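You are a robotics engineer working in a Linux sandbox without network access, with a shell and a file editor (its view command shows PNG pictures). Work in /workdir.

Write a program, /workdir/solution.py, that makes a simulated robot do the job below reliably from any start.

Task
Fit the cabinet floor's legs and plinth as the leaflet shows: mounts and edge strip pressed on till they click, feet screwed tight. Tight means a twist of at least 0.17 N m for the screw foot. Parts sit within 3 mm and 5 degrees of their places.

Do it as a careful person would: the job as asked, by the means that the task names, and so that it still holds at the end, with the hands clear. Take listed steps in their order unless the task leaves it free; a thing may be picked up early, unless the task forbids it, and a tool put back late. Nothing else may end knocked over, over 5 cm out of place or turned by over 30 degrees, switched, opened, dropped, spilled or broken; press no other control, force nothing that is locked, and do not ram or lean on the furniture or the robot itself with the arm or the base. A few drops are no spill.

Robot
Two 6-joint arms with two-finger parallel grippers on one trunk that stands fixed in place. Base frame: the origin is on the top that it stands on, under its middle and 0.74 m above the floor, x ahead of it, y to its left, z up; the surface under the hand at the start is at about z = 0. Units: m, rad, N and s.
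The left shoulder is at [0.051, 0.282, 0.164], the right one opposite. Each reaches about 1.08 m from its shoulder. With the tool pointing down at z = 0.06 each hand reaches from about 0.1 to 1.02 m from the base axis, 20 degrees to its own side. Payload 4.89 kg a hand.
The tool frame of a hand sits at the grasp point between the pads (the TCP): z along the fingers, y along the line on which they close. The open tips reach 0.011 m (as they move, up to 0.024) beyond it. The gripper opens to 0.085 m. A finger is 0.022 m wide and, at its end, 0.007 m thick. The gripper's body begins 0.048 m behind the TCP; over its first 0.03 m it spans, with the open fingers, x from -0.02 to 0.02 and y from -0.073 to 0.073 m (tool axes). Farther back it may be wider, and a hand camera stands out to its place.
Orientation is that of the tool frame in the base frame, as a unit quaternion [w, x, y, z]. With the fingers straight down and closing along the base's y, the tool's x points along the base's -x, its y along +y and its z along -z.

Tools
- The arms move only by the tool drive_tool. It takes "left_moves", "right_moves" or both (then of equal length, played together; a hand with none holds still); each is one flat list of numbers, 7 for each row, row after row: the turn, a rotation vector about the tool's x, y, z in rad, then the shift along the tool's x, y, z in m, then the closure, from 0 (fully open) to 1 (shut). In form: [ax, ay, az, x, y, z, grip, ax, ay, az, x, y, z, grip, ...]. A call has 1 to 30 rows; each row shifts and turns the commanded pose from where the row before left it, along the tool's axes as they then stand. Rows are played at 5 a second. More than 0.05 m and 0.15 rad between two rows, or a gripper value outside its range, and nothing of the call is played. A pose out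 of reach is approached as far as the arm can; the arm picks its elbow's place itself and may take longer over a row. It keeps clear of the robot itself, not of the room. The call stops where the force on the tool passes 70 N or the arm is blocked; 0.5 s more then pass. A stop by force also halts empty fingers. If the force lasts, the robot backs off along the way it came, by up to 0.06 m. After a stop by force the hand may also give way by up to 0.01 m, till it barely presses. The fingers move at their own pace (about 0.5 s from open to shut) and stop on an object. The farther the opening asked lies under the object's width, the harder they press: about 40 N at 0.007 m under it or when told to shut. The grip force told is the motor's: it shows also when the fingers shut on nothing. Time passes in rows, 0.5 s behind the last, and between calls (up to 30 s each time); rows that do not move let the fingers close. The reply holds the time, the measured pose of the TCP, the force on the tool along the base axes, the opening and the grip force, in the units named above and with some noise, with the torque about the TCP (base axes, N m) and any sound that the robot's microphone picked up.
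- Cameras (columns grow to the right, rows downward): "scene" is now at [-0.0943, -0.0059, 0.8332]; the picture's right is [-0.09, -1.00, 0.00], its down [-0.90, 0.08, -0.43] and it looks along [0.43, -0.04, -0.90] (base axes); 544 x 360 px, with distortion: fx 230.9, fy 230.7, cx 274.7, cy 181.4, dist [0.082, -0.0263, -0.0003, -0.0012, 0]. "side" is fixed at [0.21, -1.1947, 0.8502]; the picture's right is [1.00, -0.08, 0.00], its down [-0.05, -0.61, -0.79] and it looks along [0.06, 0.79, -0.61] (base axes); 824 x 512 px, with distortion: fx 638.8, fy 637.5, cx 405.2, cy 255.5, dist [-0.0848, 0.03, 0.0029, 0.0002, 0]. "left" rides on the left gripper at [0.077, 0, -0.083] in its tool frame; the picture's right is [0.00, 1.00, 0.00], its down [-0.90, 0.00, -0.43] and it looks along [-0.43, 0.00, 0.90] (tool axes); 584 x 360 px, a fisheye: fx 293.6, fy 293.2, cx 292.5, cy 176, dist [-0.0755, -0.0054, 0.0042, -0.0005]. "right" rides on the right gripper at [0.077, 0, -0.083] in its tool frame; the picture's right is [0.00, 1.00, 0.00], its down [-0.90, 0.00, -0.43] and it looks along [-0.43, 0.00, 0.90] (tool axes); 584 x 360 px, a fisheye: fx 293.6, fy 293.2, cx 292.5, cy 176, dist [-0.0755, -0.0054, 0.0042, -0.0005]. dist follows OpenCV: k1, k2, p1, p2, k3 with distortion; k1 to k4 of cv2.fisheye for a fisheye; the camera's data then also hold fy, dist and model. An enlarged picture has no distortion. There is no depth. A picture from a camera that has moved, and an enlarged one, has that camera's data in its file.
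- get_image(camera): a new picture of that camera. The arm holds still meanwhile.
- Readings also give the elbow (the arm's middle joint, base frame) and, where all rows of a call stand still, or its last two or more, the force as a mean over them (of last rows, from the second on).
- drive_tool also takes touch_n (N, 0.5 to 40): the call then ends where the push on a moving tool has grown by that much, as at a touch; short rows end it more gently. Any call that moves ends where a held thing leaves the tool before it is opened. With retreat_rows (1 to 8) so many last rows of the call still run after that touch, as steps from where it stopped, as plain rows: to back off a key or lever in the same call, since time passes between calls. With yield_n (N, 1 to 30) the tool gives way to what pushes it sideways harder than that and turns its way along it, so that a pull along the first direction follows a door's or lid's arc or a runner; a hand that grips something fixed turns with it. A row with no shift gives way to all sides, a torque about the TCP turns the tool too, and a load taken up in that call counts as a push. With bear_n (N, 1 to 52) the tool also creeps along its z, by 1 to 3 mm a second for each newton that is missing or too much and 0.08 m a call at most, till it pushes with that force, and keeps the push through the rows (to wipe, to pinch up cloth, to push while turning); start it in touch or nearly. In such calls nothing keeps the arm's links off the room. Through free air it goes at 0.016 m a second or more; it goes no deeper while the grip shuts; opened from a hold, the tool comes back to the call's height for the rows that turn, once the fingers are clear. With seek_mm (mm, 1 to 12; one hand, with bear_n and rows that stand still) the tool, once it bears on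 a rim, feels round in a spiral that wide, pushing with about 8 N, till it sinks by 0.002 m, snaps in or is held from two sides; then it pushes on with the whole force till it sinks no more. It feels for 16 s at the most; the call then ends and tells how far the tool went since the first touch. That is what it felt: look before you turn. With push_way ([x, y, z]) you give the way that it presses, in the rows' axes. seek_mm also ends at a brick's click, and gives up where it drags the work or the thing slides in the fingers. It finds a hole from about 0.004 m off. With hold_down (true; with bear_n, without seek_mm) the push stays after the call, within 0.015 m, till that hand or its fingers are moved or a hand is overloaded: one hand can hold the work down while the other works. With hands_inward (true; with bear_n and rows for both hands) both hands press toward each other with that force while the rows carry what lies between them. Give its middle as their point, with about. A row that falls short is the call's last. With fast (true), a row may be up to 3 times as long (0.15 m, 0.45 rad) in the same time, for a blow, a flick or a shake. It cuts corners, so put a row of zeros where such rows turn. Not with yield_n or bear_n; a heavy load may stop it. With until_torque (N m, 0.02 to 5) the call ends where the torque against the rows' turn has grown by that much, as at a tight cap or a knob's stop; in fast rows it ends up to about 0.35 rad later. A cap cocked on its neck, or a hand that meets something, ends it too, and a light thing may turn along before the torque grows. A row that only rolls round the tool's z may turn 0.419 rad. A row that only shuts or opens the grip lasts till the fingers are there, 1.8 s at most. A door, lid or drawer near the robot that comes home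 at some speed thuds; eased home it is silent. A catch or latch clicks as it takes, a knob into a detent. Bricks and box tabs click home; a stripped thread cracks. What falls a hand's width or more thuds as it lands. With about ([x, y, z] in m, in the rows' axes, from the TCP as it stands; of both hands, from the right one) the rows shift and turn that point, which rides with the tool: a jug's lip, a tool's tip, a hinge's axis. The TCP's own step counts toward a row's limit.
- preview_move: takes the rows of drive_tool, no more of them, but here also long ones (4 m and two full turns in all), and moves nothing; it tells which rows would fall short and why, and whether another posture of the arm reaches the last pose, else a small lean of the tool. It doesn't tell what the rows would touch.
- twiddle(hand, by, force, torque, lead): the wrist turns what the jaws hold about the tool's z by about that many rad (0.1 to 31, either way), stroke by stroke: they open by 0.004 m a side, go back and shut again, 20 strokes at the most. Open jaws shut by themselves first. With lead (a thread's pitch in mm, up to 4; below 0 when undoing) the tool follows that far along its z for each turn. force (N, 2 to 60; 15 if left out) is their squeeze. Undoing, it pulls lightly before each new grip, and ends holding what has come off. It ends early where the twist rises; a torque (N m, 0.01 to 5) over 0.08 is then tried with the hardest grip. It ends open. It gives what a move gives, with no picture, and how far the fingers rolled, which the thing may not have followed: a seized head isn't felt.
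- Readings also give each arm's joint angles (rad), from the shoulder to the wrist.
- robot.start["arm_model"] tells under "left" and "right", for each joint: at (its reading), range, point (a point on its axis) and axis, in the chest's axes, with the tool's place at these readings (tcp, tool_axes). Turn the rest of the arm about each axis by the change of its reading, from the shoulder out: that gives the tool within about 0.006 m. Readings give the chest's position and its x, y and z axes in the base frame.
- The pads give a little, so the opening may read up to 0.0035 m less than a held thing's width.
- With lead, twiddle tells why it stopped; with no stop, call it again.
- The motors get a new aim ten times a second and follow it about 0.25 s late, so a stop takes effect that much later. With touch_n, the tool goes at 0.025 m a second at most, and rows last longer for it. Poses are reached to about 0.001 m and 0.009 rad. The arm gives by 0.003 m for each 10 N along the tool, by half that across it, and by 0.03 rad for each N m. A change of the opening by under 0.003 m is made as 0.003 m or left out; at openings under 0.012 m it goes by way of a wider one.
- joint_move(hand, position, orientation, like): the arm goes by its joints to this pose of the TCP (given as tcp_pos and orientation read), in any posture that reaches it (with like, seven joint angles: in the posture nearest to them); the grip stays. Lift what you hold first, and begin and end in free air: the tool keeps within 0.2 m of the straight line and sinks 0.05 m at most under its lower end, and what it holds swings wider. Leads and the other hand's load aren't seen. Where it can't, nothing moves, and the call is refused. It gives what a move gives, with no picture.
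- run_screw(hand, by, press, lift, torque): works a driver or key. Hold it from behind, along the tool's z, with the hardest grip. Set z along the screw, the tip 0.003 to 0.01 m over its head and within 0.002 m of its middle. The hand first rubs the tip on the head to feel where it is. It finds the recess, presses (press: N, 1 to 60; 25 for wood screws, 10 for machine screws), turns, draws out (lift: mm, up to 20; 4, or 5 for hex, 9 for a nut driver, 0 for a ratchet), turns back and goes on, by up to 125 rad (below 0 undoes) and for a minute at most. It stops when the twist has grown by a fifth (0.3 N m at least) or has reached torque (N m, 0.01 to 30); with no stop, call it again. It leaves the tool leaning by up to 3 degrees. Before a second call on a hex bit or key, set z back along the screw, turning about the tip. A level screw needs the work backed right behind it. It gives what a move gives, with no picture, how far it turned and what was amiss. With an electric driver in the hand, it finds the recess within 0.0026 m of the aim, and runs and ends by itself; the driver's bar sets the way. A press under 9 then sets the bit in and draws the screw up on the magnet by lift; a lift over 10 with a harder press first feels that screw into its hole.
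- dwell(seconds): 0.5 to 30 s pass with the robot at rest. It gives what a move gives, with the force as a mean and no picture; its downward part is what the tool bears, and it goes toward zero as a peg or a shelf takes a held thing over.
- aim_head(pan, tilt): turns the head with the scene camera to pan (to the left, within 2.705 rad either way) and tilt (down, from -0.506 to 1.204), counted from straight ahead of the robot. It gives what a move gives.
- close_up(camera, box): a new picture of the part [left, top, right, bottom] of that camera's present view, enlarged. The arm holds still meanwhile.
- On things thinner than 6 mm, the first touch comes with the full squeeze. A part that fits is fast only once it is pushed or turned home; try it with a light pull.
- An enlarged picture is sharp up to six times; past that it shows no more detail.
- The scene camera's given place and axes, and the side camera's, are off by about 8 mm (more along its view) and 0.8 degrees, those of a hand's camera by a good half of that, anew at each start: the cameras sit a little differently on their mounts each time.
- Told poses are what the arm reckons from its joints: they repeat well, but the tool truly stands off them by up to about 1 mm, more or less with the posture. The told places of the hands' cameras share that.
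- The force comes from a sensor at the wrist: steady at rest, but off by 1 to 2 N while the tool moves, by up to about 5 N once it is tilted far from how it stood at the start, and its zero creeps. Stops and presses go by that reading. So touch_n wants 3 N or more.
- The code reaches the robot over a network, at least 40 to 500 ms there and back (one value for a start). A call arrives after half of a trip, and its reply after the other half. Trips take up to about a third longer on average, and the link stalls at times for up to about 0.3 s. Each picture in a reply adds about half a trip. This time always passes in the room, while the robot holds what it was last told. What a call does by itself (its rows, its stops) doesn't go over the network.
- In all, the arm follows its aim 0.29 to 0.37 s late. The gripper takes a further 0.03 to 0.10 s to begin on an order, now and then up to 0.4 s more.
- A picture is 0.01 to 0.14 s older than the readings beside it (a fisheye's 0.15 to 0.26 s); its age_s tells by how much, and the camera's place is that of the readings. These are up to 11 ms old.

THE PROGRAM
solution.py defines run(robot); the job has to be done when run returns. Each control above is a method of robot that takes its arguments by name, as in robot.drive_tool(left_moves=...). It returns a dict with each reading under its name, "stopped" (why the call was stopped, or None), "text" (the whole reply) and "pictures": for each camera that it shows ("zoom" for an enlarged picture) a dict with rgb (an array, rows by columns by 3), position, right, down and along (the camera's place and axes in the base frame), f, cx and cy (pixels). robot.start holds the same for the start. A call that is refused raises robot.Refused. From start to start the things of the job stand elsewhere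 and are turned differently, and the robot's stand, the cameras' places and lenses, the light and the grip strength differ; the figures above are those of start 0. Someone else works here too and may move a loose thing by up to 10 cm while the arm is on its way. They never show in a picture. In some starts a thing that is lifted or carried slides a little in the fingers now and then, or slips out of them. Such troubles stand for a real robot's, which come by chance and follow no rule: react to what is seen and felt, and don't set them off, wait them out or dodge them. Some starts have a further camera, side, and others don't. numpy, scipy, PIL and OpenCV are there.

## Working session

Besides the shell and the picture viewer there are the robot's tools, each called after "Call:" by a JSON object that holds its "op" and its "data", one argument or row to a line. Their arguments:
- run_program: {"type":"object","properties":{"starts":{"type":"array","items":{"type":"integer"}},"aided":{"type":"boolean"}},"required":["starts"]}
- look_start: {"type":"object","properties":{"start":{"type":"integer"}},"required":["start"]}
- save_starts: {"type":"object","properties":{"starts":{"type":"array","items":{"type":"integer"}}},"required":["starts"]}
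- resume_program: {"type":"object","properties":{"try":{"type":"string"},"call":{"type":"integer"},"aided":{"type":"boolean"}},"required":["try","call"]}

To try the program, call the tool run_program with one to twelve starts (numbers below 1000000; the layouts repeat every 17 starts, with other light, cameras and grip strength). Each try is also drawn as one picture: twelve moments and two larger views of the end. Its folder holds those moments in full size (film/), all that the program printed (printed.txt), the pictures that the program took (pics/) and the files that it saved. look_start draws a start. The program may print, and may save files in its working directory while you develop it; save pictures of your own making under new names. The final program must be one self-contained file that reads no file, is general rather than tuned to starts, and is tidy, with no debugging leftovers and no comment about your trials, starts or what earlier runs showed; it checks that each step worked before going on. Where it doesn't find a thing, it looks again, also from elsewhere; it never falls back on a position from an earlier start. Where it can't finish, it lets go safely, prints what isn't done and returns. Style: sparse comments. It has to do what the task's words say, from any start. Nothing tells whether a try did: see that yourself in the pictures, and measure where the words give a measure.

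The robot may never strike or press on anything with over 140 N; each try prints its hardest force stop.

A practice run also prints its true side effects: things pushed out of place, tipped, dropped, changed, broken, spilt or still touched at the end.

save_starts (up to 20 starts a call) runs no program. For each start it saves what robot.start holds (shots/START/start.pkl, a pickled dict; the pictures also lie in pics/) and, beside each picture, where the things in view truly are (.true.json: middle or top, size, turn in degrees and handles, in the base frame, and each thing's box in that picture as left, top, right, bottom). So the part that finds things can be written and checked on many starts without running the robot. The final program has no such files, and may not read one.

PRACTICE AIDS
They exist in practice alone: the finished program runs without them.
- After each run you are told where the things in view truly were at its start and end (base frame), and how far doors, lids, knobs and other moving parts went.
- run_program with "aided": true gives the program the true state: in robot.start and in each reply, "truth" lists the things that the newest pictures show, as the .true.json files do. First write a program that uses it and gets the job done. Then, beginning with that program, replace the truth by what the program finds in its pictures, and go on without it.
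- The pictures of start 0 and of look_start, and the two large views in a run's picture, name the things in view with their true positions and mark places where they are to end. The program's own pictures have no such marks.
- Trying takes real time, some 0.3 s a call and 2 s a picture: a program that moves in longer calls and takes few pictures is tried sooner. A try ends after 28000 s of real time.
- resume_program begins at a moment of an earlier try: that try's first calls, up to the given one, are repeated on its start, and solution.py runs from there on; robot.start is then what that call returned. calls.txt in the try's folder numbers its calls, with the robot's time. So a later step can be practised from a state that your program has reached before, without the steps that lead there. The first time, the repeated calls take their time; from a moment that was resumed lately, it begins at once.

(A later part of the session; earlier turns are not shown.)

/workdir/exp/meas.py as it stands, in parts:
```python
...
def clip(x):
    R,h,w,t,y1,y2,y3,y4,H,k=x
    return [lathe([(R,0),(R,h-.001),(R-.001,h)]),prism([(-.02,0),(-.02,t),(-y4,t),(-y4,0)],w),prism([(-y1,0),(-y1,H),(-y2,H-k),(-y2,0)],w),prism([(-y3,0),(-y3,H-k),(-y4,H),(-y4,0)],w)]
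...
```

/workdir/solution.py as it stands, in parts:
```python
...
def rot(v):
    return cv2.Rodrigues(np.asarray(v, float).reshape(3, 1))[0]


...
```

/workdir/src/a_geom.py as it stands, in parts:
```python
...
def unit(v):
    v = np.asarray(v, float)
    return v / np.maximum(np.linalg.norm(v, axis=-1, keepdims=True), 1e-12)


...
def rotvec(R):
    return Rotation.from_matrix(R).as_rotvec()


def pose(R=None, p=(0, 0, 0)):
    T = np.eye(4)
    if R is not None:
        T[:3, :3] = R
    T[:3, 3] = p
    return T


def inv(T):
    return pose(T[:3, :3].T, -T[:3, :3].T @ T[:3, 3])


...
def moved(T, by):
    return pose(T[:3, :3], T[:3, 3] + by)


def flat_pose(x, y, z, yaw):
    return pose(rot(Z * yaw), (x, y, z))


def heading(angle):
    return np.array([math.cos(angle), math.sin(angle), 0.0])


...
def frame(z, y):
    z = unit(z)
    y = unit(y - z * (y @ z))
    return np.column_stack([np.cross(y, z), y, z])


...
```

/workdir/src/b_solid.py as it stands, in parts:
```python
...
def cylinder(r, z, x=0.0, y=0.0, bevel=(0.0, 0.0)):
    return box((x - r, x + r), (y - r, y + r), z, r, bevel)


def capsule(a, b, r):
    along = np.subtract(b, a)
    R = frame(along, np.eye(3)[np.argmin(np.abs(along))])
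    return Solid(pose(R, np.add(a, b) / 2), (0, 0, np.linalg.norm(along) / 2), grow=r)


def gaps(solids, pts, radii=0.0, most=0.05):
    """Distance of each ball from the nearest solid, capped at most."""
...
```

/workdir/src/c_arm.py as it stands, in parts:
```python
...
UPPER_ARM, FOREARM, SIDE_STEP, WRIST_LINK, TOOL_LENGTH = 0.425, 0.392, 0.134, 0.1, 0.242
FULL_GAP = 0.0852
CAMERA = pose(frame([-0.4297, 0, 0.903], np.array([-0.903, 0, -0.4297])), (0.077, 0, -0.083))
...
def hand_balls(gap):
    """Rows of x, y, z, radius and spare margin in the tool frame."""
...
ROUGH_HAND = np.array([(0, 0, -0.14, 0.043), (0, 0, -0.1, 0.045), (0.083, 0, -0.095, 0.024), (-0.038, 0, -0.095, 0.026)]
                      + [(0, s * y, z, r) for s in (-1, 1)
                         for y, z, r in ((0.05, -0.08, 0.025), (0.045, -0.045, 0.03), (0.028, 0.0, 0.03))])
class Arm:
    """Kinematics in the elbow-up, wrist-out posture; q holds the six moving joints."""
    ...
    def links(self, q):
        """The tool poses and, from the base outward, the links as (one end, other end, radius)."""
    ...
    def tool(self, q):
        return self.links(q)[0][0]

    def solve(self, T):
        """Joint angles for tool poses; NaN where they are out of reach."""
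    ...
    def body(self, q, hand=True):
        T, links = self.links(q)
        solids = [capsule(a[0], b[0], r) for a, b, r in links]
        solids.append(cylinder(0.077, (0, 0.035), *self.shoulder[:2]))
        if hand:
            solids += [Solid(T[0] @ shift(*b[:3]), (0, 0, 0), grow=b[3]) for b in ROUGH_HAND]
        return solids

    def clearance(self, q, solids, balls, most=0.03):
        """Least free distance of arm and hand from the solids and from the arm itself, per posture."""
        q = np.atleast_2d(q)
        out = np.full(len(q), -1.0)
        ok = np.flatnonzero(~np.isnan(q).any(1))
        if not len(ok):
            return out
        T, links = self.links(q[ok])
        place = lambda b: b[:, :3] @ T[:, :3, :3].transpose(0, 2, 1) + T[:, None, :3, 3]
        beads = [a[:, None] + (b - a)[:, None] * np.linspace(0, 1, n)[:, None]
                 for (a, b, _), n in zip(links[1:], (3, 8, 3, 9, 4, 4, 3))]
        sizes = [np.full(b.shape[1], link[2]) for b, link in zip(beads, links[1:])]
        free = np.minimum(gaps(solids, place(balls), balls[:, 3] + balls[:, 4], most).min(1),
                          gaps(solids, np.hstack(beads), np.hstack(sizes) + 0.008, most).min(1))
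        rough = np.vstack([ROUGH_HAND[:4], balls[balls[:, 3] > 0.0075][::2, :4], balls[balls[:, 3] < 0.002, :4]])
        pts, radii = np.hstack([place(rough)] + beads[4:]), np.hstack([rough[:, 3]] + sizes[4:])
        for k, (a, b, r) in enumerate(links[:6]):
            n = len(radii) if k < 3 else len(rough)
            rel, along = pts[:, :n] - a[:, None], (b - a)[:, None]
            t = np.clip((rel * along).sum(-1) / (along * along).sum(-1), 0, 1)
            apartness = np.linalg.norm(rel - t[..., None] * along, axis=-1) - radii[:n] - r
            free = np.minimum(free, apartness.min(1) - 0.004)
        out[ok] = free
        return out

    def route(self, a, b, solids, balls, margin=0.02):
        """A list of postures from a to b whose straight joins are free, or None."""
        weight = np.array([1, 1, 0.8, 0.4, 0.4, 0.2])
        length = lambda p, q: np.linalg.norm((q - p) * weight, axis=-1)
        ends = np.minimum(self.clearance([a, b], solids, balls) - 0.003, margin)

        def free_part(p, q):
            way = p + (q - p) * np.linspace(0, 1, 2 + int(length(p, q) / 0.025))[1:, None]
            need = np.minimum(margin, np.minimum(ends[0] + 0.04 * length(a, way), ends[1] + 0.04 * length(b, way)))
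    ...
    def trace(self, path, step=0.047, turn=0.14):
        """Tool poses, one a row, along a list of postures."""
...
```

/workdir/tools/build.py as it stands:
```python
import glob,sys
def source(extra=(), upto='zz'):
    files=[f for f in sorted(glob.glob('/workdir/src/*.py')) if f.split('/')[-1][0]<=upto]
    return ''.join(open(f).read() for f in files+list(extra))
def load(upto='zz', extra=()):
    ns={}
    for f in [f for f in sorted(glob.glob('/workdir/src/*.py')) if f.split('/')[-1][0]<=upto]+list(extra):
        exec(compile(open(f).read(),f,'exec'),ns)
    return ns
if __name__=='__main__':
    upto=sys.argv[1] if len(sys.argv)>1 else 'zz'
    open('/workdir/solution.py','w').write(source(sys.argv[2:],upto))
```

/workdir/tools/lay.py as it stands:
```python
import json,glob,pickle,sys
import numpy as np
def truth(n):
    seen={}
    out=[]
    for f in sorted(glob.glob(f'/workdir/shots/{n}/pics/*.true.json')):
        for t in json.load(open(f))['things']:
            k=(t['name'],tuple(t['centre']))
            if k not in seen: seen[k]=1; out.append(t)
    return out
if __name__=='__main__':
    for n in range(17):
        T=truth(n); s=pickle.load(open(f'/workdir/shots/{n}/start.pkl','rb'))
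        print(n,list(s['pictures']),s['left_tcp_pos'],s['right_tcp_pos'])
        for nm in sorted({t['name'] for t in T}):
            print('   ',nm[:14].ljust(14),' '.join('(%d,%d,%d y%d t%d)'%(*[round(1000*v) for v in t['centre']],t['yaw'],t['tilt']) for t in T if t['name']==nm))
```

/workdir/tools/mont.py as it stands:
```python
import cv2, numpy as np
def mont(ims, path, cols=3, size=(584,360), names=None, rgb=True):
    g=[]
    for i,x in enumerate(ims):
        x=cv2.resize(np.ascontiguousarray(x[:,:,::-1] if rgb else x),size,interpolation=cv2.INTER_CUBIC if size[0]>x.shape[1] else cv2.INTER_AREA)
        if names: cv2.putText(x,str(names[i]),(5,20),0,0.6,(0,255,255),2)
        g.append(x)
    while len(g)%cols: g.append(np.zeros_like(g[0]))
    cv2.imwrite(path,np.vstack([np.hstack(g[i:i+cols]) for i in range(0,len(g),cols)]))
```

```bash
cd /workdir; python - <<'E'
import re
s=open('src/c_arm.py').read()
s=s.replace('''        out[ok] = free
''','''        hub = T[:, :2, 3] - TOOL_LENGTH * T[:, :2, 2] - self.shoulder[:2]
        ahead = hub[:, 0] * np.cos(q[ok, 0]) - self.sign * hub[:, 1] * np.sin(q[ok, 0])
        out[ok] = np.minimum(free, ahead - 0.07)
''')
open('src/c_arm.py','w').write(s)
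E
cat > exp/s1.py <<'E'

import pickle, time
def run(robot):
    st={'r':robot.start}; truth={}
    def take(r):
        st['r']=r
        tr=r.get('truth')
        if tr:
            for t in (tr['things'] if isinstance(tr,dict) else tr): truth[(t['name'],tuple(np.round(t['centre'],2)))]=t
        if r['stopped']: print('STOP',r['stopped'])
        return r
    take(robot.start)
    arms={s:Arm(s,robot.start) for s in ('left','right')}
    def T(s):
        w,x,y,z=st['r'][s+'_orientation']; return pose(Rotation.from_quat([x,y,z,w]).as_matrix(),st['r'][s+'_tcp_pos'])
    Q=lambda s: np.delete(st['r'][s+'_joint angles'],2)
    def rows(s,Ts):
        out=[]
        for a,b in zip([T(s)]+Ts,Ts):
            D=inv(a)@b; out+=[*rotvec(D[:3,:3]),*D[:3,3],0.0]
        return [float(v) for v in out]
    def play(s,Ts):
        R=rows(s,Ts+Ts[-1:])
        for i in range(0,len(R),210): take(robot.drive_tool(**{s+'_moves':R[i:i+210]}))
    post=[capsule((0,0,0),(-0.1,0,0.85),0.05),cylinder(0.06,(0,0.1))]
    ceil=[box((0.4,0.9),0.5,(0,0.275)),box(2,2,(-0.1,0.09))]
    other=lambda s:'left' if s=='right' else 'right'
    B=hand_balls(FULL_GAP)
    def scene(s,low):
        o=other(s); return post+arms[o].body(Q(o))+low
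    def travel(s,q,low):
        t=time.time(); p=arms[s].route(Q(s),q,scene(s,low),B)
        if p is None: print('no route',s,q); return False
        play(s,arms[s].trace(p)); err=np.abs(Q(s)-q).max()
        if err>0.02 or len(p)>2: print(s,'len',len(p),'err',err,st['r']['text'][:200] if err>0.02 else '')
        return True
    def cam(p,along,right): 
        along=unit(along); return pose(frame(along,np.cross(along,right)),p)@inv(CAMERA)
    out=[]
    def shot(s,tag):
        r=take(robot.get_image(camera=s)); p=dict(r['pictures'][s]); p.update(side=s,tag=tag,tool=T(s),q={k:Q(k) for k in arms},time=r['time']); out.append(p)
    take(robot.drive_tool(**{s+'_moves':rows(s,[moved(T(s),Z*(0.38-T(s)[2,3])*k/4) for k in range(1,5)]) for s in arms}))
    ceil[1]=box(2,2,(-0.1,0.07))
    park={s:arms[s].solve(cam((0.3,a.sign*0.62,0.5),-Z-0.15*a.sign*Y,-Y))[0] for s,a in arms.items()}
    print(park)
    order=['left','right'] if abs(T('left')[1,3])>abs(T('right')[1,3]) else ['right','left']
    for s in order: travel(s,park[s],ceil); shot(s,'survey')
    for s in order[::-1]:
        a=arms[s]
        for x,y in ((0.42,0.33),(0.26,0.1)):
            travel(s,a.solve(cam((x,a.sign*y,0.48),-Z+(0.33-x)*X,-Y))[0],ceil); shot(s,'survey')
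        P=np.array([t for t in truth.values() if 'panel' in t['name']][0]['centre'])+Z*0.009
        lf=[t for t in truth.values() if 'leaflet' in t['name']][0]
        low=[box(0.22,0.11,(0,0.28)).at(flat_pose(*lf['centre'][:2],0,math.radians(lf['yaw']))),box(2,2,(-0.1,0.07))]
        for k,(yaw,lean,dist) in enumerate(((1.5,0.45,0.3),(3.0,0.45,0.28),(-1.5,0.45,0.3))):
            best=None
            for dy in (0,0.25,-0.25,0.5,-0.5):
              for dd in (0,0.05,0.1):
                h=heading(a.sign*(yaw+dy)*-1); along=math.sin(lean)*h-math.cos(lean)*Z
                q=a.solve(cam(P-along*(dist+dd),along,np.cross(h,Z)))[0]
                if best is None and a.clearance(q,scene(s,low),B)[0]>0.025: best=q
            if best is not None and travel(s,best,low): shot(s,'cal')
            else: print('no cal view',s,k)
        travel(s,park[s],low)
    print('time',st['r']['time'])
    pickle.dump(dict(views=out,truth=list(truth.values())),open('s1.pkl','wb'))
E
python tools/build.py c exp/s1.py
```

```text
(no output)
```

Call:
{"op": "run_program", "data": {
  "starts": [0,6,9],
  "aided": true
}}

```text
start 0: the program crashed; ended at 8 s after 3 calls; force stops 0; side effects: none; picture: runs/013_start0/film.png
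truly, at the start (base frame, m): cabinet floor panel middle [0.275, -0.049, 0.012], turned -8.0 degrees; plinth clip middle [0.429, 0.306, 0.015], turned -164.0 degrees; plinth clip middle [0.437, -0.383, 0.015], turned -164.0 degrees; plinth board middle [0.34, 0.16, 0.047], turned 0.0 degrees; leg mount middle [0.503, 0.247, 0.02], turned -124.0 degrees; screw foot middle [0.469, 0.4, 0.028], turned 24.0 degrees; leg mount middle [0.172, -0.38, 0.02], turned -93.0 degrees; screw foot middle [0.369, -0.521, 0.028], turned 119.0 degrees; leg mount middle [0.226, 0.416, 0.02], turned -164.0 degrees; screw foot middle [0.329, 0.388, 0.028], turned 80.0 degrees; leg mount middle [0.399, -0.238, 0.032], turned 7.0 degrees; screw foot middle [0.223, -0.479, 0.028], turned 49.0 degrees; plinth edge strip middle [0.272, -0.261, 0.008], turned -170.0 degrees; leaflet middle [0.638, -0.111, 0.133], turned -95.0 degrees; taped screw carton middle [0.71, -0.6, 0.03], turned -98.0 degrees
truly, at the end (base frame, m): cabinet floor panel middle [0.275, -0.049, 0.012], turned -8.0 degrees; plinth clip middle [0.429, 0.306, 0.015], turned -164.0 degrees; plinth clip middle [0.437, -0.383, 0.015], turned -164.0 degrees; plinth board middle [0.34, 0.16, 0.047], turned 0.0 degrees; leg mount middle [0.503, 0.247, 0.02], turned -124.0 degrees; screw foot middle [0.469, 0.4, 0.028], turned 24.0 degrees; leg mount middle [0.172, -0.38, 0.02], turned -93.0 degrees; screw foot middle [0.369, -0.521, 0.028], turned 119.0 degrees; leg mount middle [0.226, 0.416, 0.02], turned -164.0 degrees; screw foot middle [0.329, 0.388, 0.028], turned 80.0 degrees; leg mount middle [0.399, -0.238, 0.032], turned 7.0 degrees; screw foot middle [0.223, -0.479, 0.028], turned 49.0 degrees; plinth edge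 strip middle [0.272, -0.261, 0.008], turned -170.0 degrees
{'left': array([-1.72377666, -0.67954495,  1.89519952,  0.99760459,  1.15462753,
        1.40527989]), 'right': array([-1.72346958, -0.67854675,  1.89496135,  0.99849714,  1.15456112,
        1.40560768])}
Traceback (most recent call last):
  File "solution.py", line 392, in run
    for s in order: travel(s,park[s],ceil); shot(s,'survey')
                                            ~~~~^^^^^^^^^^^^
  File "solution.py", line 386, in shot
    r=take(robot.get_image(camera=s)); p=dict(r['pictures'][s]); p.update(side=s,tag=tag,tool=T(s),q={k:Q(k) for k in arms},time=r['time']); out.append(p)
                                                                                              ~^^^
  File "solution.py", line 360, in T
    w,x,y,z=st['r'][s+'_orientation']; return pose(Rotation.from_quat([x,y,z,w]).as_matrix(),st['r'][s+'_tcp_pos'])
            ~~~~~~~^^^^^^^^^^^^^^^^^^
KeyError: 'right_orientation'

start 6: the program crashed; ended at 8 s after 3 calls; force stops 0; side effects: none; picture: runs/013_start6/film.png
truly, at the start (base frame, m): cabinet floor panel middle [0.304, -0.064, 0.012], turned 91.0 degrees; plinth clip middle [0.546, 0.259, 0.015], turned 160.0 degrees; plinth clip middle [0.448, -0.534, 0.015], turned 84.0 degrees; plinth board middle [0.29, 0.11, 0.047], turned 0.0 degrees; leg mount middle [0.112, 0.286, 0.02], turned -47.0 degrees; screw foot middle [0.105, 0.188, 0.02], turned -83.0 degrees; leg mount middle [0.368, -0.283, 0.025], turned 102.0 degrees; screw foot middle [0.08, -0.549, 0.02], turned -100.0 degrees; leg mount middle [0.11, 0.082, 0.02], turned -165.0 degrees; screw foot middle [0.35, 0.299, 0.028], turned 17.0 degrees; leg mount middle [0.248, -0.324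, 0.034], turned -102.0 degrees; screw foot middle [0.393, -0.393, 0.028], turned 103.0 degrees; plinth edge strip middle [0.29, -0.31, 0.008], turned 0.0 degrees; leaflet middle [0.601, -0.079, 0.133], turned -97.0 degrees; taped screw carton middle [0.66, -0.65, 0.03], turned -98.0 degrees
truly, at the end (base frame, m): cabinet floor panel middle [0.304, -0.064, 0.012], turned 91.0 degrees; plinth clip middle [0.546, 0.259, 0.015], turned 160.0 degrees; plinth clip middle [0.448, -0.534, 0.015], turned 84.0 degrees; plinth board middle [0.29, 0.11, 0.047], turned 0.0 degrees; leg mount middle [0.112, 0.286, 0.02], turned -47.0 degrees; screw foot middle [0.105, 0.188, 0.02], turned -83.0 degrees; leg mount middle [0.368, -0.283, 0.025], turned 102.0 degrees; screw foot middle [0.08, -0.549, 0.02], turned -100.0 degrees; leg mount middle [0.11, 0.082, 0.02], turned -165.0 degrees; screw foot middle [0.35, 0.299, 0.028], turned 17.0 degrees; leg mount middle [0.248, -0.324, 0.034], turned -102.0 degrees; screw foot middle [0.393, -0.393, 0.028], turned 103.0 degrees; plinth edge strip middle [0.29, -0.31, 0.008], turned 0.0 degrees; leaflet middle [0.601, -0.079, 0.133], turned -97.0 degrees
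{'left': array([-1.7239675 , -0.67872387,  1.89522488,  0.99836869,  1.15466882,
        1.40507619]), 'right': array([-1.72427564, -0.67972239,  1.89546289,  0.99747524,  1.15473552,
        1.40474728])}
Traceback (most recent call last):
  File "solution.py", line 392, in run
    for s in order: travel(s,park[s],ceil); shot(s,'survey')
                                            ~~~~^^^^^^^^^^^^
  File "solution.py", line 386, in shot
    r=take(robot.get_image(camera=s)); p=dict(r['pictures'][s]); p.update(side=s,tag=tag,tool=T(s),q={k:Q(k) for k in arms},time=r['time']); out.append(p)
                                                                                              ~^^^
  File "solution.py", line 360, in T
    w,x,y,z=st['r'][s+'_orientation']; return pose(Rotation.from_quat([x,y,z,w]).as_matrix(),st['r'][s+'_tcp_pos'])
            ~~~~~~~^^^^^^^^^^^^^^^^^^
KeyError: 'right_orientation'

start 9: the program crashed; ended at 8 s after 3 calls; force stops 0; side effects: none; picture: runs/013_start9/film.png
truly, at the start (base frame, m): cabinet floor panel middle [0.213, -0.012, 0.012], turned -95.0 degrees; plinth clip middle [0.461, 0.332, 0.015], turned 176.0 degrees; plinth clip middle [0.406, -0.275, 0.015], turned -170.0 degrees; plinth board middle [0.34, 0.21, 0.047], turned 0.0 degrees; leg mount middle [0.285, 0.437, 0.02], turned 81.0 degrees; screw foot middle [0.359, 0.523, 0.028], turned -53.0 degrees; leg mount middle [0.484, -0.392, 0.02], turned -178.0 degrees; screw foot middle [0.249, -0.49, 0.028], turned -116.0 degrees; leg mount middle [0.345, 0.29, 0.044], turned -90.0 degrees; screw foot middle [0.606, 0.337, 0.028], turned 129.0 degrees; leg mount middle [0.451, -0.005, 0.021], turned 122.0 degrees; screw foot middle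 [0.411, -0.368, 0.02], turned 133.0 degrees; plinth edge strip middle [0.34, -0.21, 0.008], turned 0.0 degrees; leaflet middle [0.637, 0.03, 0.133], turned -85.0 degrees
truly, at the end (base frame, m): cabinet floor panel middle [0.213, -0.012, 0.012], turned -95.0 degrees; plinth clip middle [0.461, 0.332, 0.015], turned 176.0 degrees; plinth clip middle [0.406, -0.275, 0.015], turned -170.0 degrees; plinth board middle [0.34, 0.21, 0.047], turned 0.0 degrees; leg mount middle [0.285, 0.437, 0.02], turned 81.0 degrees; screw foot middle [0.359, 0.523, 0.028], turned -53.0 degrees; leg mount middle [0.484, -0.392, 0.02], turned -178.0 degrees; screw foot middle [0.249, -0.49, 0.028], turned -116.0 degrees; leg mount middle [0.345, 0.29, 0.044], turned -90.0 degrees; screw foot middle [0.606, 0.337, 0.028], turned 129.0 degrees; leg mount middle [0.451, -0.005, 0.021], turned 122.0 degrees; screw foot middle [0.411, -0.368, 0.02], turned 133.0 degrees; plinth edge strip middle [0.34, -0.21, 0.008], turned 0.0 degrees; leaflet middle [0.637, 0.03, 0.133], turned -85.0 degrees
{'left': array([-1.72354623, -0.67888246,  1.89531664,  0.99848364,  1.15457769,
        1.40552586]), 'right': array([-1.72369977, -0.67938165,  1.89543574,  0.99803729,  1.15461089,
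        1.40536197])}
Traceback (most recent call last):
  File "solution.py", line 392, in run
    for s in order: travel(s,park[s],ceil); shot(s,'survey')
                                            ~~~~^^^^^^^^^^^^
  File "solution.py", line 386, in shot
    r=take(robot.get_image(camera=s)); p=dict(r['pictures'][s]); p.update(side=s,tag=tag,tool=T(s),q={k:Q(k) for k in arms},time=r['time']); out.append(p)
                                                                                              ~^^^
  File "solution.py", line 360, in T
    w,x,y,z=st['r'][s+'_orientation']; return pose(Rotation.from_quat([x,y,z,w]).as_matrix(),st['r'][s+'_tcp_pos'])
            ~~~~~~~^^^^^^^^^^^^^^^^^^
KeyError: 'right_orientation'
```

```bash
cd /workdir; ls runs
```

```text
002_start0
003_start0
004_start0
005_start0
006_start0
007_start0
008_start0
009_start0
010_start0
011_start0
012_start0
013_start0
013_start6
013_start9
```

```bash
cd /workdir; sed -i "s/        st\['r'\]=r$/        st['r']={**st['r'],**r}/" exp/s1.py; python tools/build.py c exp/s1.py
```

```text
(no output)
```

Call:
{"op": "run_program", "data": {
  "starts": [0,6,9],
  "aided": true
}}

```text
start 0: the program crashed; ended at 8 s after 3 calls; force stops 0; side effects: none; picture: runs/014_start0/film.png
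truly, at the start (base frame, m): cabinet floor panel middle [0.275, -0.049, 0.012], turned -8.0 degrees; plinth clip middle [0.429, 0.306, 0.015], turned -164.0 degrees; plinth clip middle [0.437, -0.383, 0.015], turned -164.0 degrees; plinth board middle [0.34, 0.16, 0.047], turned 0.0 degrees; leg mount middle [0.503, 0.247, 0.02], turned -124.0 degrees; screw foot middle [0.469, 0.4, 0.028], turned 24.0 degrees; leg mount middle [0.172, -0.38, 0.02], turned -93.0 degrees; screw foot middle [0.369, -0.521, 0.028], turned 119.0 degrees; leg mount middle [0.226, 0.416, 0.02], turned -164.0 degrees; screw foot middle [0.329, 0.388, 0.028], turned 80.0 degrees; leg mount middle [0.399, -0.238, 0.032], turned 7.0 degrees; screw foot middle [0.223, -0.479, 0.028], turned 49.0 degrees; plinth edge strip middle [0.272, -0.261, 0.008], turned -170.0 degrees; leaflet middle [0.638, -0.111, 0.133], turned -95.0 degrees; taped screw carton middle [0.71, -0.6, 0.03], turned -98.0 degrees
truly, at the end (base frame, m): cabinet floor panel middle [0.275, -0.049, 0.012], turned -8.0 degrees; plinth clip middle [0.429, 0.306, 0.015], turned -164.0 degrees; plinth clip middle [0.437, -0.383, 0.015], turned -164.0 degrees; plinth board middle [0.34, 0.16, 0.047], turned 0.0 degrees; leg mount middle [0.503, 0.247, 0.02], turned -124.0 degrees; screw foot middle [0.469, 0.4, 0.028], turned 24.0 degrees; leg mount middle [0.172, -0.38, 0.02], turned -93.0 degrees; screw foot middle [0.369, -0.521, 0.028], turned 119.0 degrees; leg mount middle [0.226, 0.416, 0.02], turned -164.0 degrees; screw foot middle [0.329, 0.388, 0.028], turned 80.0 degrees; leg mount middle [0.399, -0.238, 0.032], turned 7.0 degrees; screw foot middle [0.223, -0.479, 0.028], turned 49.0 degrees; plinth edge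 strip middle [0.272, -0.261, 0.008], turned -170.0 degrees
{'left': array([-1.72377666, -0.67954495,  1.89519952,  0.99760459,  1.15462753,
        1.40527989]), 'right': array([-1.72346958, -0.67854675,  1.89496135,  0.99849714,  1.15456112,
        1.40560768])}
Traceback (most recent call last):
  File "solution.py", line 392, in run
    for s in order: travel(s,park[s],ceil); shot(s,'survey')
                                            ~~~~^^^^^^^^^^^^
  File "solution.py", line 386, in shot
    r=take(robot.get_image(camera=s)); p=dict(r['pictures'][s]); p.update(side=s,tag=tag,tool=T(s),q={k:Q(k) for k in arms},time=r['time']); out.append(p)
                                                                                                                                 ~^^^^^^^^
KeyError: 'time'

start 6: the program crashed; ended at 8 s after 3 calls; force stops 0; side effects: none; picture: runs/014_start6/film.png
truly, at the start (base frame, m): cabinet floor panel middle [0.304, -0.064, 0.012], turned 91.0 degrees; plinth clip middle [0.546, 0.259, 0.015], turned 160.0 degrees; plinth clip middle [0.448, -0.534, 0.015], turned 84.0 degrees; plinth board middle [0.29, 0.11, 0.047], turned 0.0 degrees; leg mount middle [0.112, 0.286, 0.02], turned -47.0 degrees; screw foot middle [0.105, 0.188, 0.02], turned -83.0 degrees; leg mount middle [0.368, -0.283, 0.025], turned 102.0 degrees; screw foot middle [0.08, -0.549, 0.02], turned -100.0 degrees; leg mount middle [0.11, 0.082, 0.02], turned -165.0 degrees; screw foot middle [0.35, 0.299, 0.028], turned 17.0 degrees; leg mount middle [0.248, -0.324, 0.034], turned -102.0 degrees; screw foot middle [0.393, -0.393, 0.028], turned 103.0 degrees; plinth edge strip middle [0.29, -0.31, 0.008], turned 0.0 degrees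; leaflet middle [0.601, -0.079, 0.133], turned -97.0 degrees; taped screw carton middle [0.66, -0.65, 0.03], turned -98.0 degrees
truly, at the end (base frame, m): cabinet floor panel middle [0.304, -0.064, 0.012], turned 91.0 degrees; plinth clip middle [0.546, 0.259, 0.015], turned 160.0 degrees; plinth clip middle [0.448, -0.534, 0.015], turned 84.0 degrees; plinth board middle [0.29, 0.11, 0.047], turned 0.0 degrees; leg mount middle [0.112, 0.286, 0.02], turned -47.0 degrees; screw foot middle [0.105, 0.188, 0.02], turned -83.0 degrees; leg mount middle [0.368, -0.283, 0.025], turned 102.0 degrees; screw foot middle [0.08, -0.549, 0.02], turned -100.0 degrees; leg mount middle [0.11, 0.082, 0.02], turned -165.0 degrees; screw foot middle [0.35, 0.299, 0.028], turned 17.0 degrees; leg mount middle [0.248, -0.324, 0.034], turned -102.0 degrees; screw foot middle [0.393, -0.393, 0.028], turned 103.0 degrees; plinth edge strip middle [0.29, -0.31, 0.008], turned 0.0 degrees; leaflet middle [0.601, -0.079, 0.133], turned -97.0 degrees
{'left': array([-1.7239675 , -0.67872387,  1.89522488,  0.99836869,  1.15466882,
        1.40507619]), 'right': array([-1.72427564, -0.67972239,  1.89546289,  0.99747524,  1.15473552,
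        1.40474728])}
Traceback (most recent call last):
  File "solution.py", line 392, in run
    for s in order: travel(s,park[s],ceil); shot(s,'survey')
                                            ~~~~^^^^^^^^^^^^
  File "solution.py", line 386, in shot
    r=take(robot.get_image(camera=s)); p=dict(r['pictures'][s]); p.update(side=s,tag=tag,tool=T(s),q={k:Q(k) for k in arms},time=r['time']); out.append(p)
                                                                                                                                 ~^^^^^^^^
KeyError: 'time'

start 9: the program crashed; ended at 8 s after 3 calls; force stops 0; side effects: none; picture: runs/014_start9/film.png
truly, at the start (base frame, m): cabinet floor panel middle [0.213, -0.012, 0.012], turned -95.0 degrees; plinth clip middle [0.461, 0.332, 0.015], turned 176.0 degrees; plinth clip middle [0.406, -0.275, 0.015], turned -170.0 degrees; plinth board middle [0.34, 0.21, 0.047], turned 0.0 degrees; leg mount middle [0.285, 0.437, 0.02], turned 81.0 degrees; screw foot middle [0.359, 0.523, 0.028], turned -53.0 degrees; leg mount middle [0.484, -0.392, 0.02], turned -178.0 degrees; screw foot middle [0.249, -0.49, 0.028], turned -116.0 degrees; leg mount middle [0.345, 0.29, 0.044], turned -90.0 degrees; screw foot middle [0.606, 0.337, 0.028], turned 129.0 degrees; leg mount middle [0.451, -0.005, 0.021], turned 122.0 degrees; screw foot middle [0.411, -0.368, 0.02], turned 133.0 degrees; plinth edge strip middle [0.34, -0.21, 0.008], turned 0.0 degrees; leaflet middle [0.637, 0.03, 0.133], turned -85.0 degrees
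truly, at the end (base frame, m): cabinet floor panel middle [0.213, -0.012, 0.012], turned -95.0 degrees; plinth clip middle [0.461, 0.332, 0.015], turned 176.0 degrees; plinth clip middle [0.406, -0.275, 0.015], turned -170.0 degrees; plinth board middle [0.34, 0.21, 0.047], turned 0.0 degrees; leg mount middle [0.285, 0.437, 0.02], turned 81.0 degrees; screw foot middle [0.359, 0.523, 0.028], turned -53.0 degrees; leg mount middle [0.484, -0.392, 0.02], turned -178.0 degrees; screw foot middle [0.249, -0.49, 0.028], turned -116.0 degrees; leg mount middle [0.345, 0.29, 0.044], turned -90.0 degrees; screw foot middle [0.606, 0.337, 0.028], turned 129.0 degrees; leg mount middle [0.451, -0.005, 0.021], turned 122.0 degrees; screw foot middle [0.411, -0.368, 0.02], turned 133.0 degrees; plinth edge strip middle [0.34, -0.21, 0.008], turned 0.0 degrees; leaflet middle [0.637, 0.03, 0.133], turned -85.0 degrees
{'left': array([-1.72354623, -0.67888246,  1.89531664,  0.99848364,  1.15457769,
        1.40552586]), 'right': array([-1.72369977, -0.67938165,  1.89543574,  0.99803729,  1.15461089,
        1.40536197])}
Traceback (most recent call last):
  File "solution.py", line 392, in run
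    for s in order: travel(s,park[s],ceil); shot(s,'survey')
                                            ~~~~^^^^^^^^^^^^
  File "solution.py", line 386, in shot
    r=take(robot.get_image(camera=s)); p=dict(r['pictures'][s]); p.update(side=s,tag=tag,tool=T(s),q={k:Q(k) for k in arms},time=r['time']); out.append(p)
                                                                                                                                 ~^^^^^^^^
KeyError: 'time'
```

```bash
cd /workdir; ls -la --time-style=full-iso runs/014*/*.pkl runs/014*/film.png
```

```text
-rw-r--r-- 1 agent agent 1066759 1970-01-01 00:00:00.000000000 +0000 runs/014_start0/film.png
-rw-r--r-- 1 agent agent 1096380 1970-01-01 00:00:00.000000000 +0000 runs/014_start6/film.png
-rw-r--r-- 1 agent agent 1089887 1970-01-01 00:00:00.000000000 +0000 runs/014_start9/film.pngls: cannot access 'runs/014*/*.pkl': No such file or directory
```

```bash
cd /workdir; sed -i "s/,time=r\['time'\])/)/; s/cam((0.3,a.sign\*0.62,0.5),-Z-0.15\*a.sign\*Y,-Y)/cam((0.36,a.sign*0.62,0.5),-Z-0.15*a.sign*Y-0.1*X,-Y)/" exp/s1.py; python tools/build.py c exp/s1.py
cat > tools/mock0.py <<'E'
import sys,pickle,runpy,numpy as np; sys.path[:0]=['/workdir/tools']
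from lay import truth
ns=runpy.run_path('/workdir/solution.py'); globals().update({k:v for k,v in ns.items() if not k.startswith('__')})
class R:
    def __init__(s,n):
        s.start=pickle.load(open(f'/workdir/shots/{n}/start.pkl','rb')); s.start['truth']=truth(n); s.r=dict(s.start); s.A={k:Arm(k,s.start) for k in('left','right')}
        s.T={k:s.A[k].tool(np.delete(s.start[k+'_joint angles'],2)) for k in s.A}
    def drive_tool(s,**kw):
        for k in s.A:
            rows=np.reshape(kw.get(k+'_moves',[]),(-1,7)); assert len(rows)<=30
            for r in rows:
                assert np.linalg.norm(r[:3])<=0.15 and np.linalg.norm(r[3:6])<=0.05,r
                s.T[k]=s.T[k]@pose(rot(r[:3]),r[3:6]); s.r['time']+=0.2
            q=s.A[k].solve(s.T[k])[0]; assert not np.isnan(q[0])
            s.r[k+'_joint angles']=np.insert(q,2,0); s.r[k+'_tcp_pos']=s.T[k][:3,3]; s.r[k+'_orientation']=np.roll(Rotation.from_matrix(s.T[k][:3,:3]).as_quat(),1)
        return dict(s.r)
    def get_image(s,camera): return dict(stopped=None,pictures=s.start['pictures'])
import os; os.chdir('/tmp')
for n in map(int,sys.argv[1:]): print('start',n); run(R(n))
E
time python tools/mock0.py 0 1 2 3 4 5 6 7 8 9 10 11 12 13 14 16 | grep -v "array\|^   "
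```

```text
start 0
no cal view left 0
no cal view left 1
no cal view left 2
no cal view right 0
no cal view right 1
no cal view right 2
time 51.60000000000019
start 1
no cal view left 0
no cal view left 1
no cal view left 2
no cal view right 0
no cal view right 1
no cal view right 2
time 51.60000000000019
start 2
no cal view right 0
no cal view right 1
no cal view right 2
no cal view left 0
no cal view left 1
no cal view left 2
time 51.60000000000019
start 3
no cal view left 0
no cal view left 1
no cal view left 2
no cal view right 0
no cal view right 1
no cal view right 2
time 51.60000000000019
start 4
no cal view left 0
no cal view left 1
no cal view left 2
no cal view right 0
no cal view right 1
no cal view right 2
time 51.60000000000019
start 5
no cal view right 0
no cal view right 1
no cal view right 2
no cal view left 0
no cal view left 1
no cal view left 2
time 51.60000000000019
start 6
no cal view left 0
no cal view left 1
no cal view left 2
no cal view right 0
no cal view right 1
no cal view right 2
time 51.60000000000019
start 7
no cal view left 0
no cal view left 1
no cal view left 2
no cal view right 0
no cal view right 1
no cal view right 2
time 51.60000000000019
start 8
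no cal view left 0
no cal view left 1
no cal view left 2
no cal view right 0
no cal view right 1
no cal view right 2
time 51.60000000000019
start 9
no cal view left 0
no cal view left 1
no cal view left 2
no cal view right 0
no cal view right 1
no cal view right 2
time 51.60000000000019
start 10
no cal view left 0
no cal view left 1
no cal view left 2
no cal view right 0
no cal view right 1
no cal view right 2
time 51.60000000000019
start 11
no cal view right 0
no cal view right 1
no cal view right 2
no cal view left 0
no cal view left 1
no cal view left 2
time 51.60000000000019
start 12
no cal view right 0
no cal view right 1
no cal view right 2
no cal view left 0
no cal view left 1
no cal view left 2
time 51.60000000000019
start 13
no cal view left 0
no cal view left 1
no cal view left 2
no cal view right 0
no cal view right 1
no cal view right 2
time 51.60000000000019
start 14
no cal view left 0
no cal view left 1
no cal view left 2
no cal view right 0
no cal view right 1
no cal view right 2
time 51.60000000000019
start 16
no cal view right 0
no cal view right 1
no cal view right 2
no cal view left 0
no cal view left 1
no cal view left 2
time 51.60000000000019
real	0m3.241s
user	0m3.351s
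sys	0m0.046s
```

```bash
cd /workdir; python - <<'E'
s=open('src/c_arm.py').read()
a=s.index("        beads = [a[:, None]"); b=s.index("    def route(")
s=s[:a]+'''        beads = [a[:, None] + (b - a)[:, None] * np.linspace(first, 1, n)[:, None]
                 for (a, b, _), first, n in zip(links[1:], (0, 0.2, 0, 0, 0, 0, 0), (5, 7, 3, 9, 4, 4, 3))]
        sizes = [np.full(b.shape[1], link[2]) for b, link in zip(beads, links[1:])]
        free = np.minimum(gaps(solids, place(balls), balls[:, 3] + balls[:, 4], most).min(1),
                          gaps(solids, np.hstack(beads[1:]), np.hstack(sizes[1:]) + 0.008, most).min(1))
        hub = T[:, :2, 3] - TOOL_LENGTH * T[:, :2, 2] - self.shoulder[:2]
        musts = [gaps(solids, beads[0], sizes[0], 0.01).min(1) - 0.002,
                 hub[:, 0] * np.cos(q[ok, 0]) - self.sign * hub[:, 1] * np.sin(q[ok, 0]) - 0.07]
        rough = np.vstack([ROUGH_HAND[:4], balls[balls[:, 3] > 0.0075][::2, :4], balls[balls[:, 3] < 0.002, :4]])
        pts, radii = np.hstack([place(rough)] + beads[4:]), np.hstack([rough[:, 3]] + sizes[4:])
        for k, (a, b, r) in enumerate(links[:6]):
            n = len(radii) if k < 3 else len(rough)
            rel, along = pts[:, :n] - a[:, None], (b - a)[:, None]
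            t = np.clip((rel * along).sum(-1) / (along * along).sum(-1), 0, 1)
            musts.append((np.linalg.norm(rel - t[..., None] * along, axis=-1) - radii[:n]).min(1) - r - 0.01)
        out[ok] = np.minimum(free, np.where(np.min(musts, 0) > 0, most, np.min(musts, 0)))
        return out

'''+s[b:]
open('src/c_arm.py','w').write(s)
E
python tools/build.py c exp/s1.py; time python tools/mock0.py 0 1 2 3 4 5 6 7 8 9 10 11 12 13 14 16 | grep -v "array\|^   " | tr '\n' ';'
```

```text
start 0;left len 8 err 2.6645352591003757e-15 ;no cal view right 1;right len 9 err 3.1086244689504383e-15 ;time 70.80000000000047;start 1;no cal view left 2;left len 9 err 1.5543122344752192e-15 ;time 66.80000000000041;start 2;no cal view right 2;right len 9 err 1.5543122344752192e-15 ;left len 8 err 4.440892098500626e-16 ;left len 6 err 6.661338147750939e-16 ;time 67.00000000000041;start 3;no cal view left 1;no cal view left 2;left len 8 err 1.5543122344752192e-15 ;no cal view right 1;right len 9 err 2.886579864025407e-15 ;time 63.600000000000364;start 4;no cal view left 1;no cal view left 2;no cal view right 1;right len 9 err 3.3306690738754696e-15 ;time 62.00000000000034;start 5;no cal view right 1;right len 8 err 7.216449660063518e-16 ;right len 9 err 1.887379141862766e-15 ;no cal view left 1;left len 9 err 2.4424906541753444e-15 ;time 72.00000000000048;start 6;no cal view left 1;left len 8 err 3.219646771412954e-15 ;left len 10 err 2.6645352591003757e-15 ;no cal view right 1;right len 9 err 2.220446049250313e-15 ;time 72.40000000000049;start 7;no cal view left 1;no cal view left 2;no cal view right 1;right len 9 err 8.881784197001252e-16 ;time 62.60000000000035;start 8;no cal view left 1;left len 9 err 3.774758283725532e-15 ;no cal view right 1;right len 9 err 1.9984014443252818e-15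 ;time 71.20000000000047;start 9;left len 8 err 4.6629367034256575e-15 ;right len 8 err 1.3322676295501878e-15 ;time 69.60000000000045;start 10;no cal view left 1;no cal view left 2;no cal view right 1;time 63.80000000000037;start 11;no cal view right 1;right len 9 err 8.881784197001252e-16 ;no cal view left 1;left len 9 err 1.9984014443252818e-15 ;time 70.80000000000047;start 12;no cal view right 1;no cal view right 2;right len 7 err 2.220446049250313e-15 ;no cal view left 1;left len 9 err 2.886579864025407e-15 ;time 64.00000000000037;start 13;time 71.20000000000047;start 14;left len 9 err 5.995204332975845e-15 ;left len 8 err 1.5543122344752192e-15 ;right len 9 err 2.886579864025407e-15 ;time 69.20000000000044;start 16;no cal view right 1;right len 9 err 2.6645352591003757e-15 ;no cal view left 1;left len 9 err 1.3322676295501878e-15 ;time 70.80000000000047;real	0m5.330s
user	0m5.384s
sys	0m0.093s
```

Call:
{"op": "run_program", "data": {
  "starts": [0,6,9],
  "aided": true
}}

```text
start 0: the program ran to its end; ended at 97 s after 31 calls; force stops 0; side effects: none; picture: runs/015_start0/film.png
truly, at the start (base frame, m): cabinet floor panel middle [0.275, -0.049, 0.012], turned -8.0 degrees; plinth clip middle [0.429, 0.306, 0.015], turned -164.0 degrees; plinth clip middle [0.437, -0.383, 0.015], turned -164.0 degrees; plinth board middle [0.34, 0.16, 0.047], turned 0.0 degrees; leg mount middle [0.503, 0.247, 0.02], turned -124.0 degrees; screw foot middle [0.469, 0.4, 0.028], turned 24.0 degrees; leg mount middle [0.172, -0.38, 0.02], turned -93.0 degrees; screw foot middle [0.369, -0.521, 0.028], turned 119.0 degrees; leg mount middle [0.226, 0.416, 0.02], turned -164.0 degrees; screw foot middle [0.329, 0.388, 0.028], turned 80.0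 degrees; leg mount middle [0.399, -0.238, 0.032], turned 7.0 degrees; screw foot middle [0.223, -0.479, 0.028], turned 49.0 degrees; plinth edge strip middle [0.272, -0.261, 0.008], turned -170.0 degrees; leaflet middle [0.638, -0.111, 0.133], turned -95.0 degrees; taped screw carton middle [0.71, -0.6, 0.03], turned -98.0 degrees
truly, at the end (base frame, m): cabinet floor panel middle [0.275, -0.049, 0.012], turned -8.0 degrees; plinth clip middle [0.429, 0.306, 0.015], turned -164.0 degrees; plinth clip middle [0.437, -0.383, 0.015], turned -164.0 degrees; plinth board middle [0.34, 0.16, 0.047], turned 0.0 degrees; leg mount middle [0.503, 0.247, 0.02], turned -124.0 degrees; screw foot middle [0.469, 0.4, 0.028], turned 24.0 degrees; leg mount middle [0.172, -0.38, 0.02], turned -93.0 degrees; screw foot middle [0.369, -0.521, 0.028], turned 119.0 degrees; leg mount middle [0.226, 0.416, 0.02], turned -164.0 degrees; screw foot middle [0.329, 0.388, 0.028], turned 80.0 degrees; leg mount middle [0.399, -0.238, 0.032], turned 7.0 degrees; screw foot middle [0.223, -0.479, 0.028], turned 49.0 degrees; plinth edge strip middle [0.272, -0.261, 0.008], turned -170.0 degrees
{'left': array([-1.39774493, -0.57999758,  1.86432497,  1.20612417,  1.20618621,
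        1.76988173]), 'right': array([-1.39802816, -0.57914851,  1.86397286,  1.20651337,  1.20620835,
        1.76957951])}
left len 8 err 0.005186210272187575 
no cal view right 1
right len 2 err 0.025184074160619546 time: 87.8
left_tcp_pos: [0.3167, 0.6037, 0.3978]
left_orientation: [0.072, 0.982, 0.017, 0.173]
left_force: [0.3, 0.2, -1.0]
left_torque: [-0.02, -0.01, -0.01]
left_finger_gap: 0.0852
left_grip_force
right len 8 err 0.008486630308331522 
time 97.2

start 6: the program ran to its end; ended at 95 s after 29 calls; force stops 0; side effects: none; picture: runs/015_start6/film.png
truly, at the start (base frame, m): cabinet floor panel middle [0.304, -0.064, 0.012], turned 91.0 degrees; plinth clip middle [0.546, 0.259, 0.015], turned 160.0 degrees; plinth clip middle [0.448, -0.534, 0.015], turned 84.0 degrees; plinth board middle [0.29, 0.11, 0.047], turned 0.0 degrees; leg mount middle [0.112, 0.286, 0.02], turned -47.0 degrees; screw foot middle [0.105, 0.188, 0.02], turned -83.0 degrees; leg mount middle [0.368, -0.283, 0.025], turned 102.0 degrees; screw foot middle [0.08, -0.549, 0.02], turned -100.0 degrees; leg mount middle [0.11, 0.082, 0.02], turned -165.0 degrees; screw foot middle [0.35, 0.299, 0.028], turned 17.0 degrees; leg mount middle [0.248, -0.324, 0.034], turned -102.0 degrees; screw foot middle [0.393, -0.393, 0.028], turned 103.0 degrees; plinth edge strip middle [0.29, -0.31, 0.008], turned 0.0 degrees; leaflet middle [0.601, -0.079, 0.133], turned -97.0 degrees; taped screw carton middle [0.66, -0.65, 0.03], turned -98.0 degrees
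truly, at the end (base frame, m): cabinet floor panel middle [0.304, -0.064, 0.012], turned 91.0 degrees; plinth clip middle [0.546, 0.259, 0.015], turned 160.0 degrees; plinth clip middle [0.448, -0.534, 0.015], turned 84.0 degrees; plinth board middle [0.29, 0.11, 0.047], turned 0.0 degrees; leg mount middle [0.112, 0.286, 0.02], turned -47.0 degrees; screw foot middle [0.105, 0.188, 0.02], turned -83.0 degrees; leg mount middle [0.368, -0.283, 0.025], turned 102.0 degrees; screw foot middle [0.08, -0.549, 0.02], turned -100.0 degrees; leg mount middle [0.11, 0.082, 0.02], turned -165.0 degrees; screw foot middle [0.35, 0.299, 0.028], turned 17.0 degrees; leg mount middle [0.248, -0.324, 0.034], turned -102.0 degrees; screw foot middle [0.393, -0.393, 0.028], turned 103.0 degrees; plinth edge strip middle [0.29, -0.31, 0.008], turned 0.0 degrees
{'left': array([-1.39843335, -0.57937287,  1.86428346,  1.20644546,  1.20624008,
        1.76914715]), 'right': array([-1.3981507 , -0.58022227,  1.86463546,  1.20605559,  1.20621794,
        1.76944875])}
no cal view left 1
left len 8 err 0.014658698071270404 
left len 10 err 0.009566651896730338 
no cal view right 1
right len 9 err 0.009150699671514939 
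time 95.2

start 9: the program ran to its end; ended at 98 s after 33 calls; force stops 0; side effects: none; picture: runs/015_start9/film.png
truly, at the start (base frame, m): cabinet floor panel middle [0.213, -0.012, 0.012], turned -95.0 degrees; plinth clip middle [0.461, 0.332, 0.015], turned 176.0 degrees; plinth clip middle [0.406, -0.275, 0.015], turned -170.0 degrees; plinth board middle [0.34, 0.21, 0.047], turned 0.0 degrees; leg mount middle [0.285, 0.437, 0.02], turned 81.0 degrees; screw foot middle [0.359, 0.523, 0.028], turned -53.0 degrees; leg mount middle [0.484, -0.392, 0.02], turned -178.0 degrees; screw foot middle [0.249, -0.49, 0.028], turned -116.0 degrees; leg mount middle [0.345, 0.29, 0.044], turned -90.0 degrees; screw foot middle [0.606, 0.337, 0.028], turned 129.0 degrees; leg mount middle [0.451, -0.005, 0.021], turned 122.0 degrees; screw foot middle [0.411, -0.368, 0.02], turned 133.0 degrees; plinth edge strip middle [0.34, -0.21, 0.008], turned 0.0 degrees; leaflet middle [0.637, 0.03, 0.133], turned -85.0 degrees
truly, at the end (base frame, m): cabinet floor panel middle [0.213, -0.012, 0.012], turned -95.0 degrees; plinth clip middle [0.461, 0.332, 0.015], turned 176.0 degrees; plinth clip middle [0.406, -0.275, 0.015], turned -170.0 degrees; plinth board middle [0.34, 0.21, 0.047], turned 0.0 degrees; leg mount middle [0.285, 0.437, 0.02], turned 81.0 degrees; screw foot middle [0.359, 0.523, 0.028], turned -53.0 degrees; leg mount middle [0.484, -0.392, 0.02], turned -178.0 degrees; screw foot middle [0.249, -0.49, 0.028], turned -116.0 degrees; leg mount middle [0.345, 0.29, 0.044], turned -90.0 degrees; screw foot middle [0.606, 0.337, 0.028], turned 129.0 degrees; leg mount middle [0.451, -0.005, 0.021], turned 122.0 degrees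; screw foot middle [0.411, -0.368, 0.02], turned 133.0 degrees; plinth edge strip middle [0.34, -0.21, 0.008], turned 0.0 degrees
{'left': array([-1.39795743, -0.57943015,  1.8643533 ,  1.20663908,  1.20620282,
        1.76965498]), 'right': array([-1.39781582, -0.57985475,  1.86452937,  1.20644443,  1.20619175,
        1.76980609])}
left len 8 err 0.0035698482724595415 
right len 8 err 0.0035293656710833066 
time 98.0
```

```bash
cd /workdir; ls runs/015*/
```

```text
runs/015_start0/:
calls.txt
film
film.png
pics
printed.txt
s1.pkl
solution.py

runs/015_start6/:
calls.txt
film
film.png
pics
printed.txt
s1.pkl
solution.py

runs/015_start9/:
calls.txt
film
film.png
pics
printed.txt
s1.pkl
solution.py
```

```bash
cd /workdir; python - <<'E'
import sys,pickle; sys.path[:0]=['tools']
from mont import mont
d=pickle.load(open('runs/015_start6/s1.pkl','rb'))
mont([v['rgb'] for v in d['views']],'v/a.png',3,names=[v['side']+v['tag'] for v in d['views']])
E
```

```text
(no output)
```

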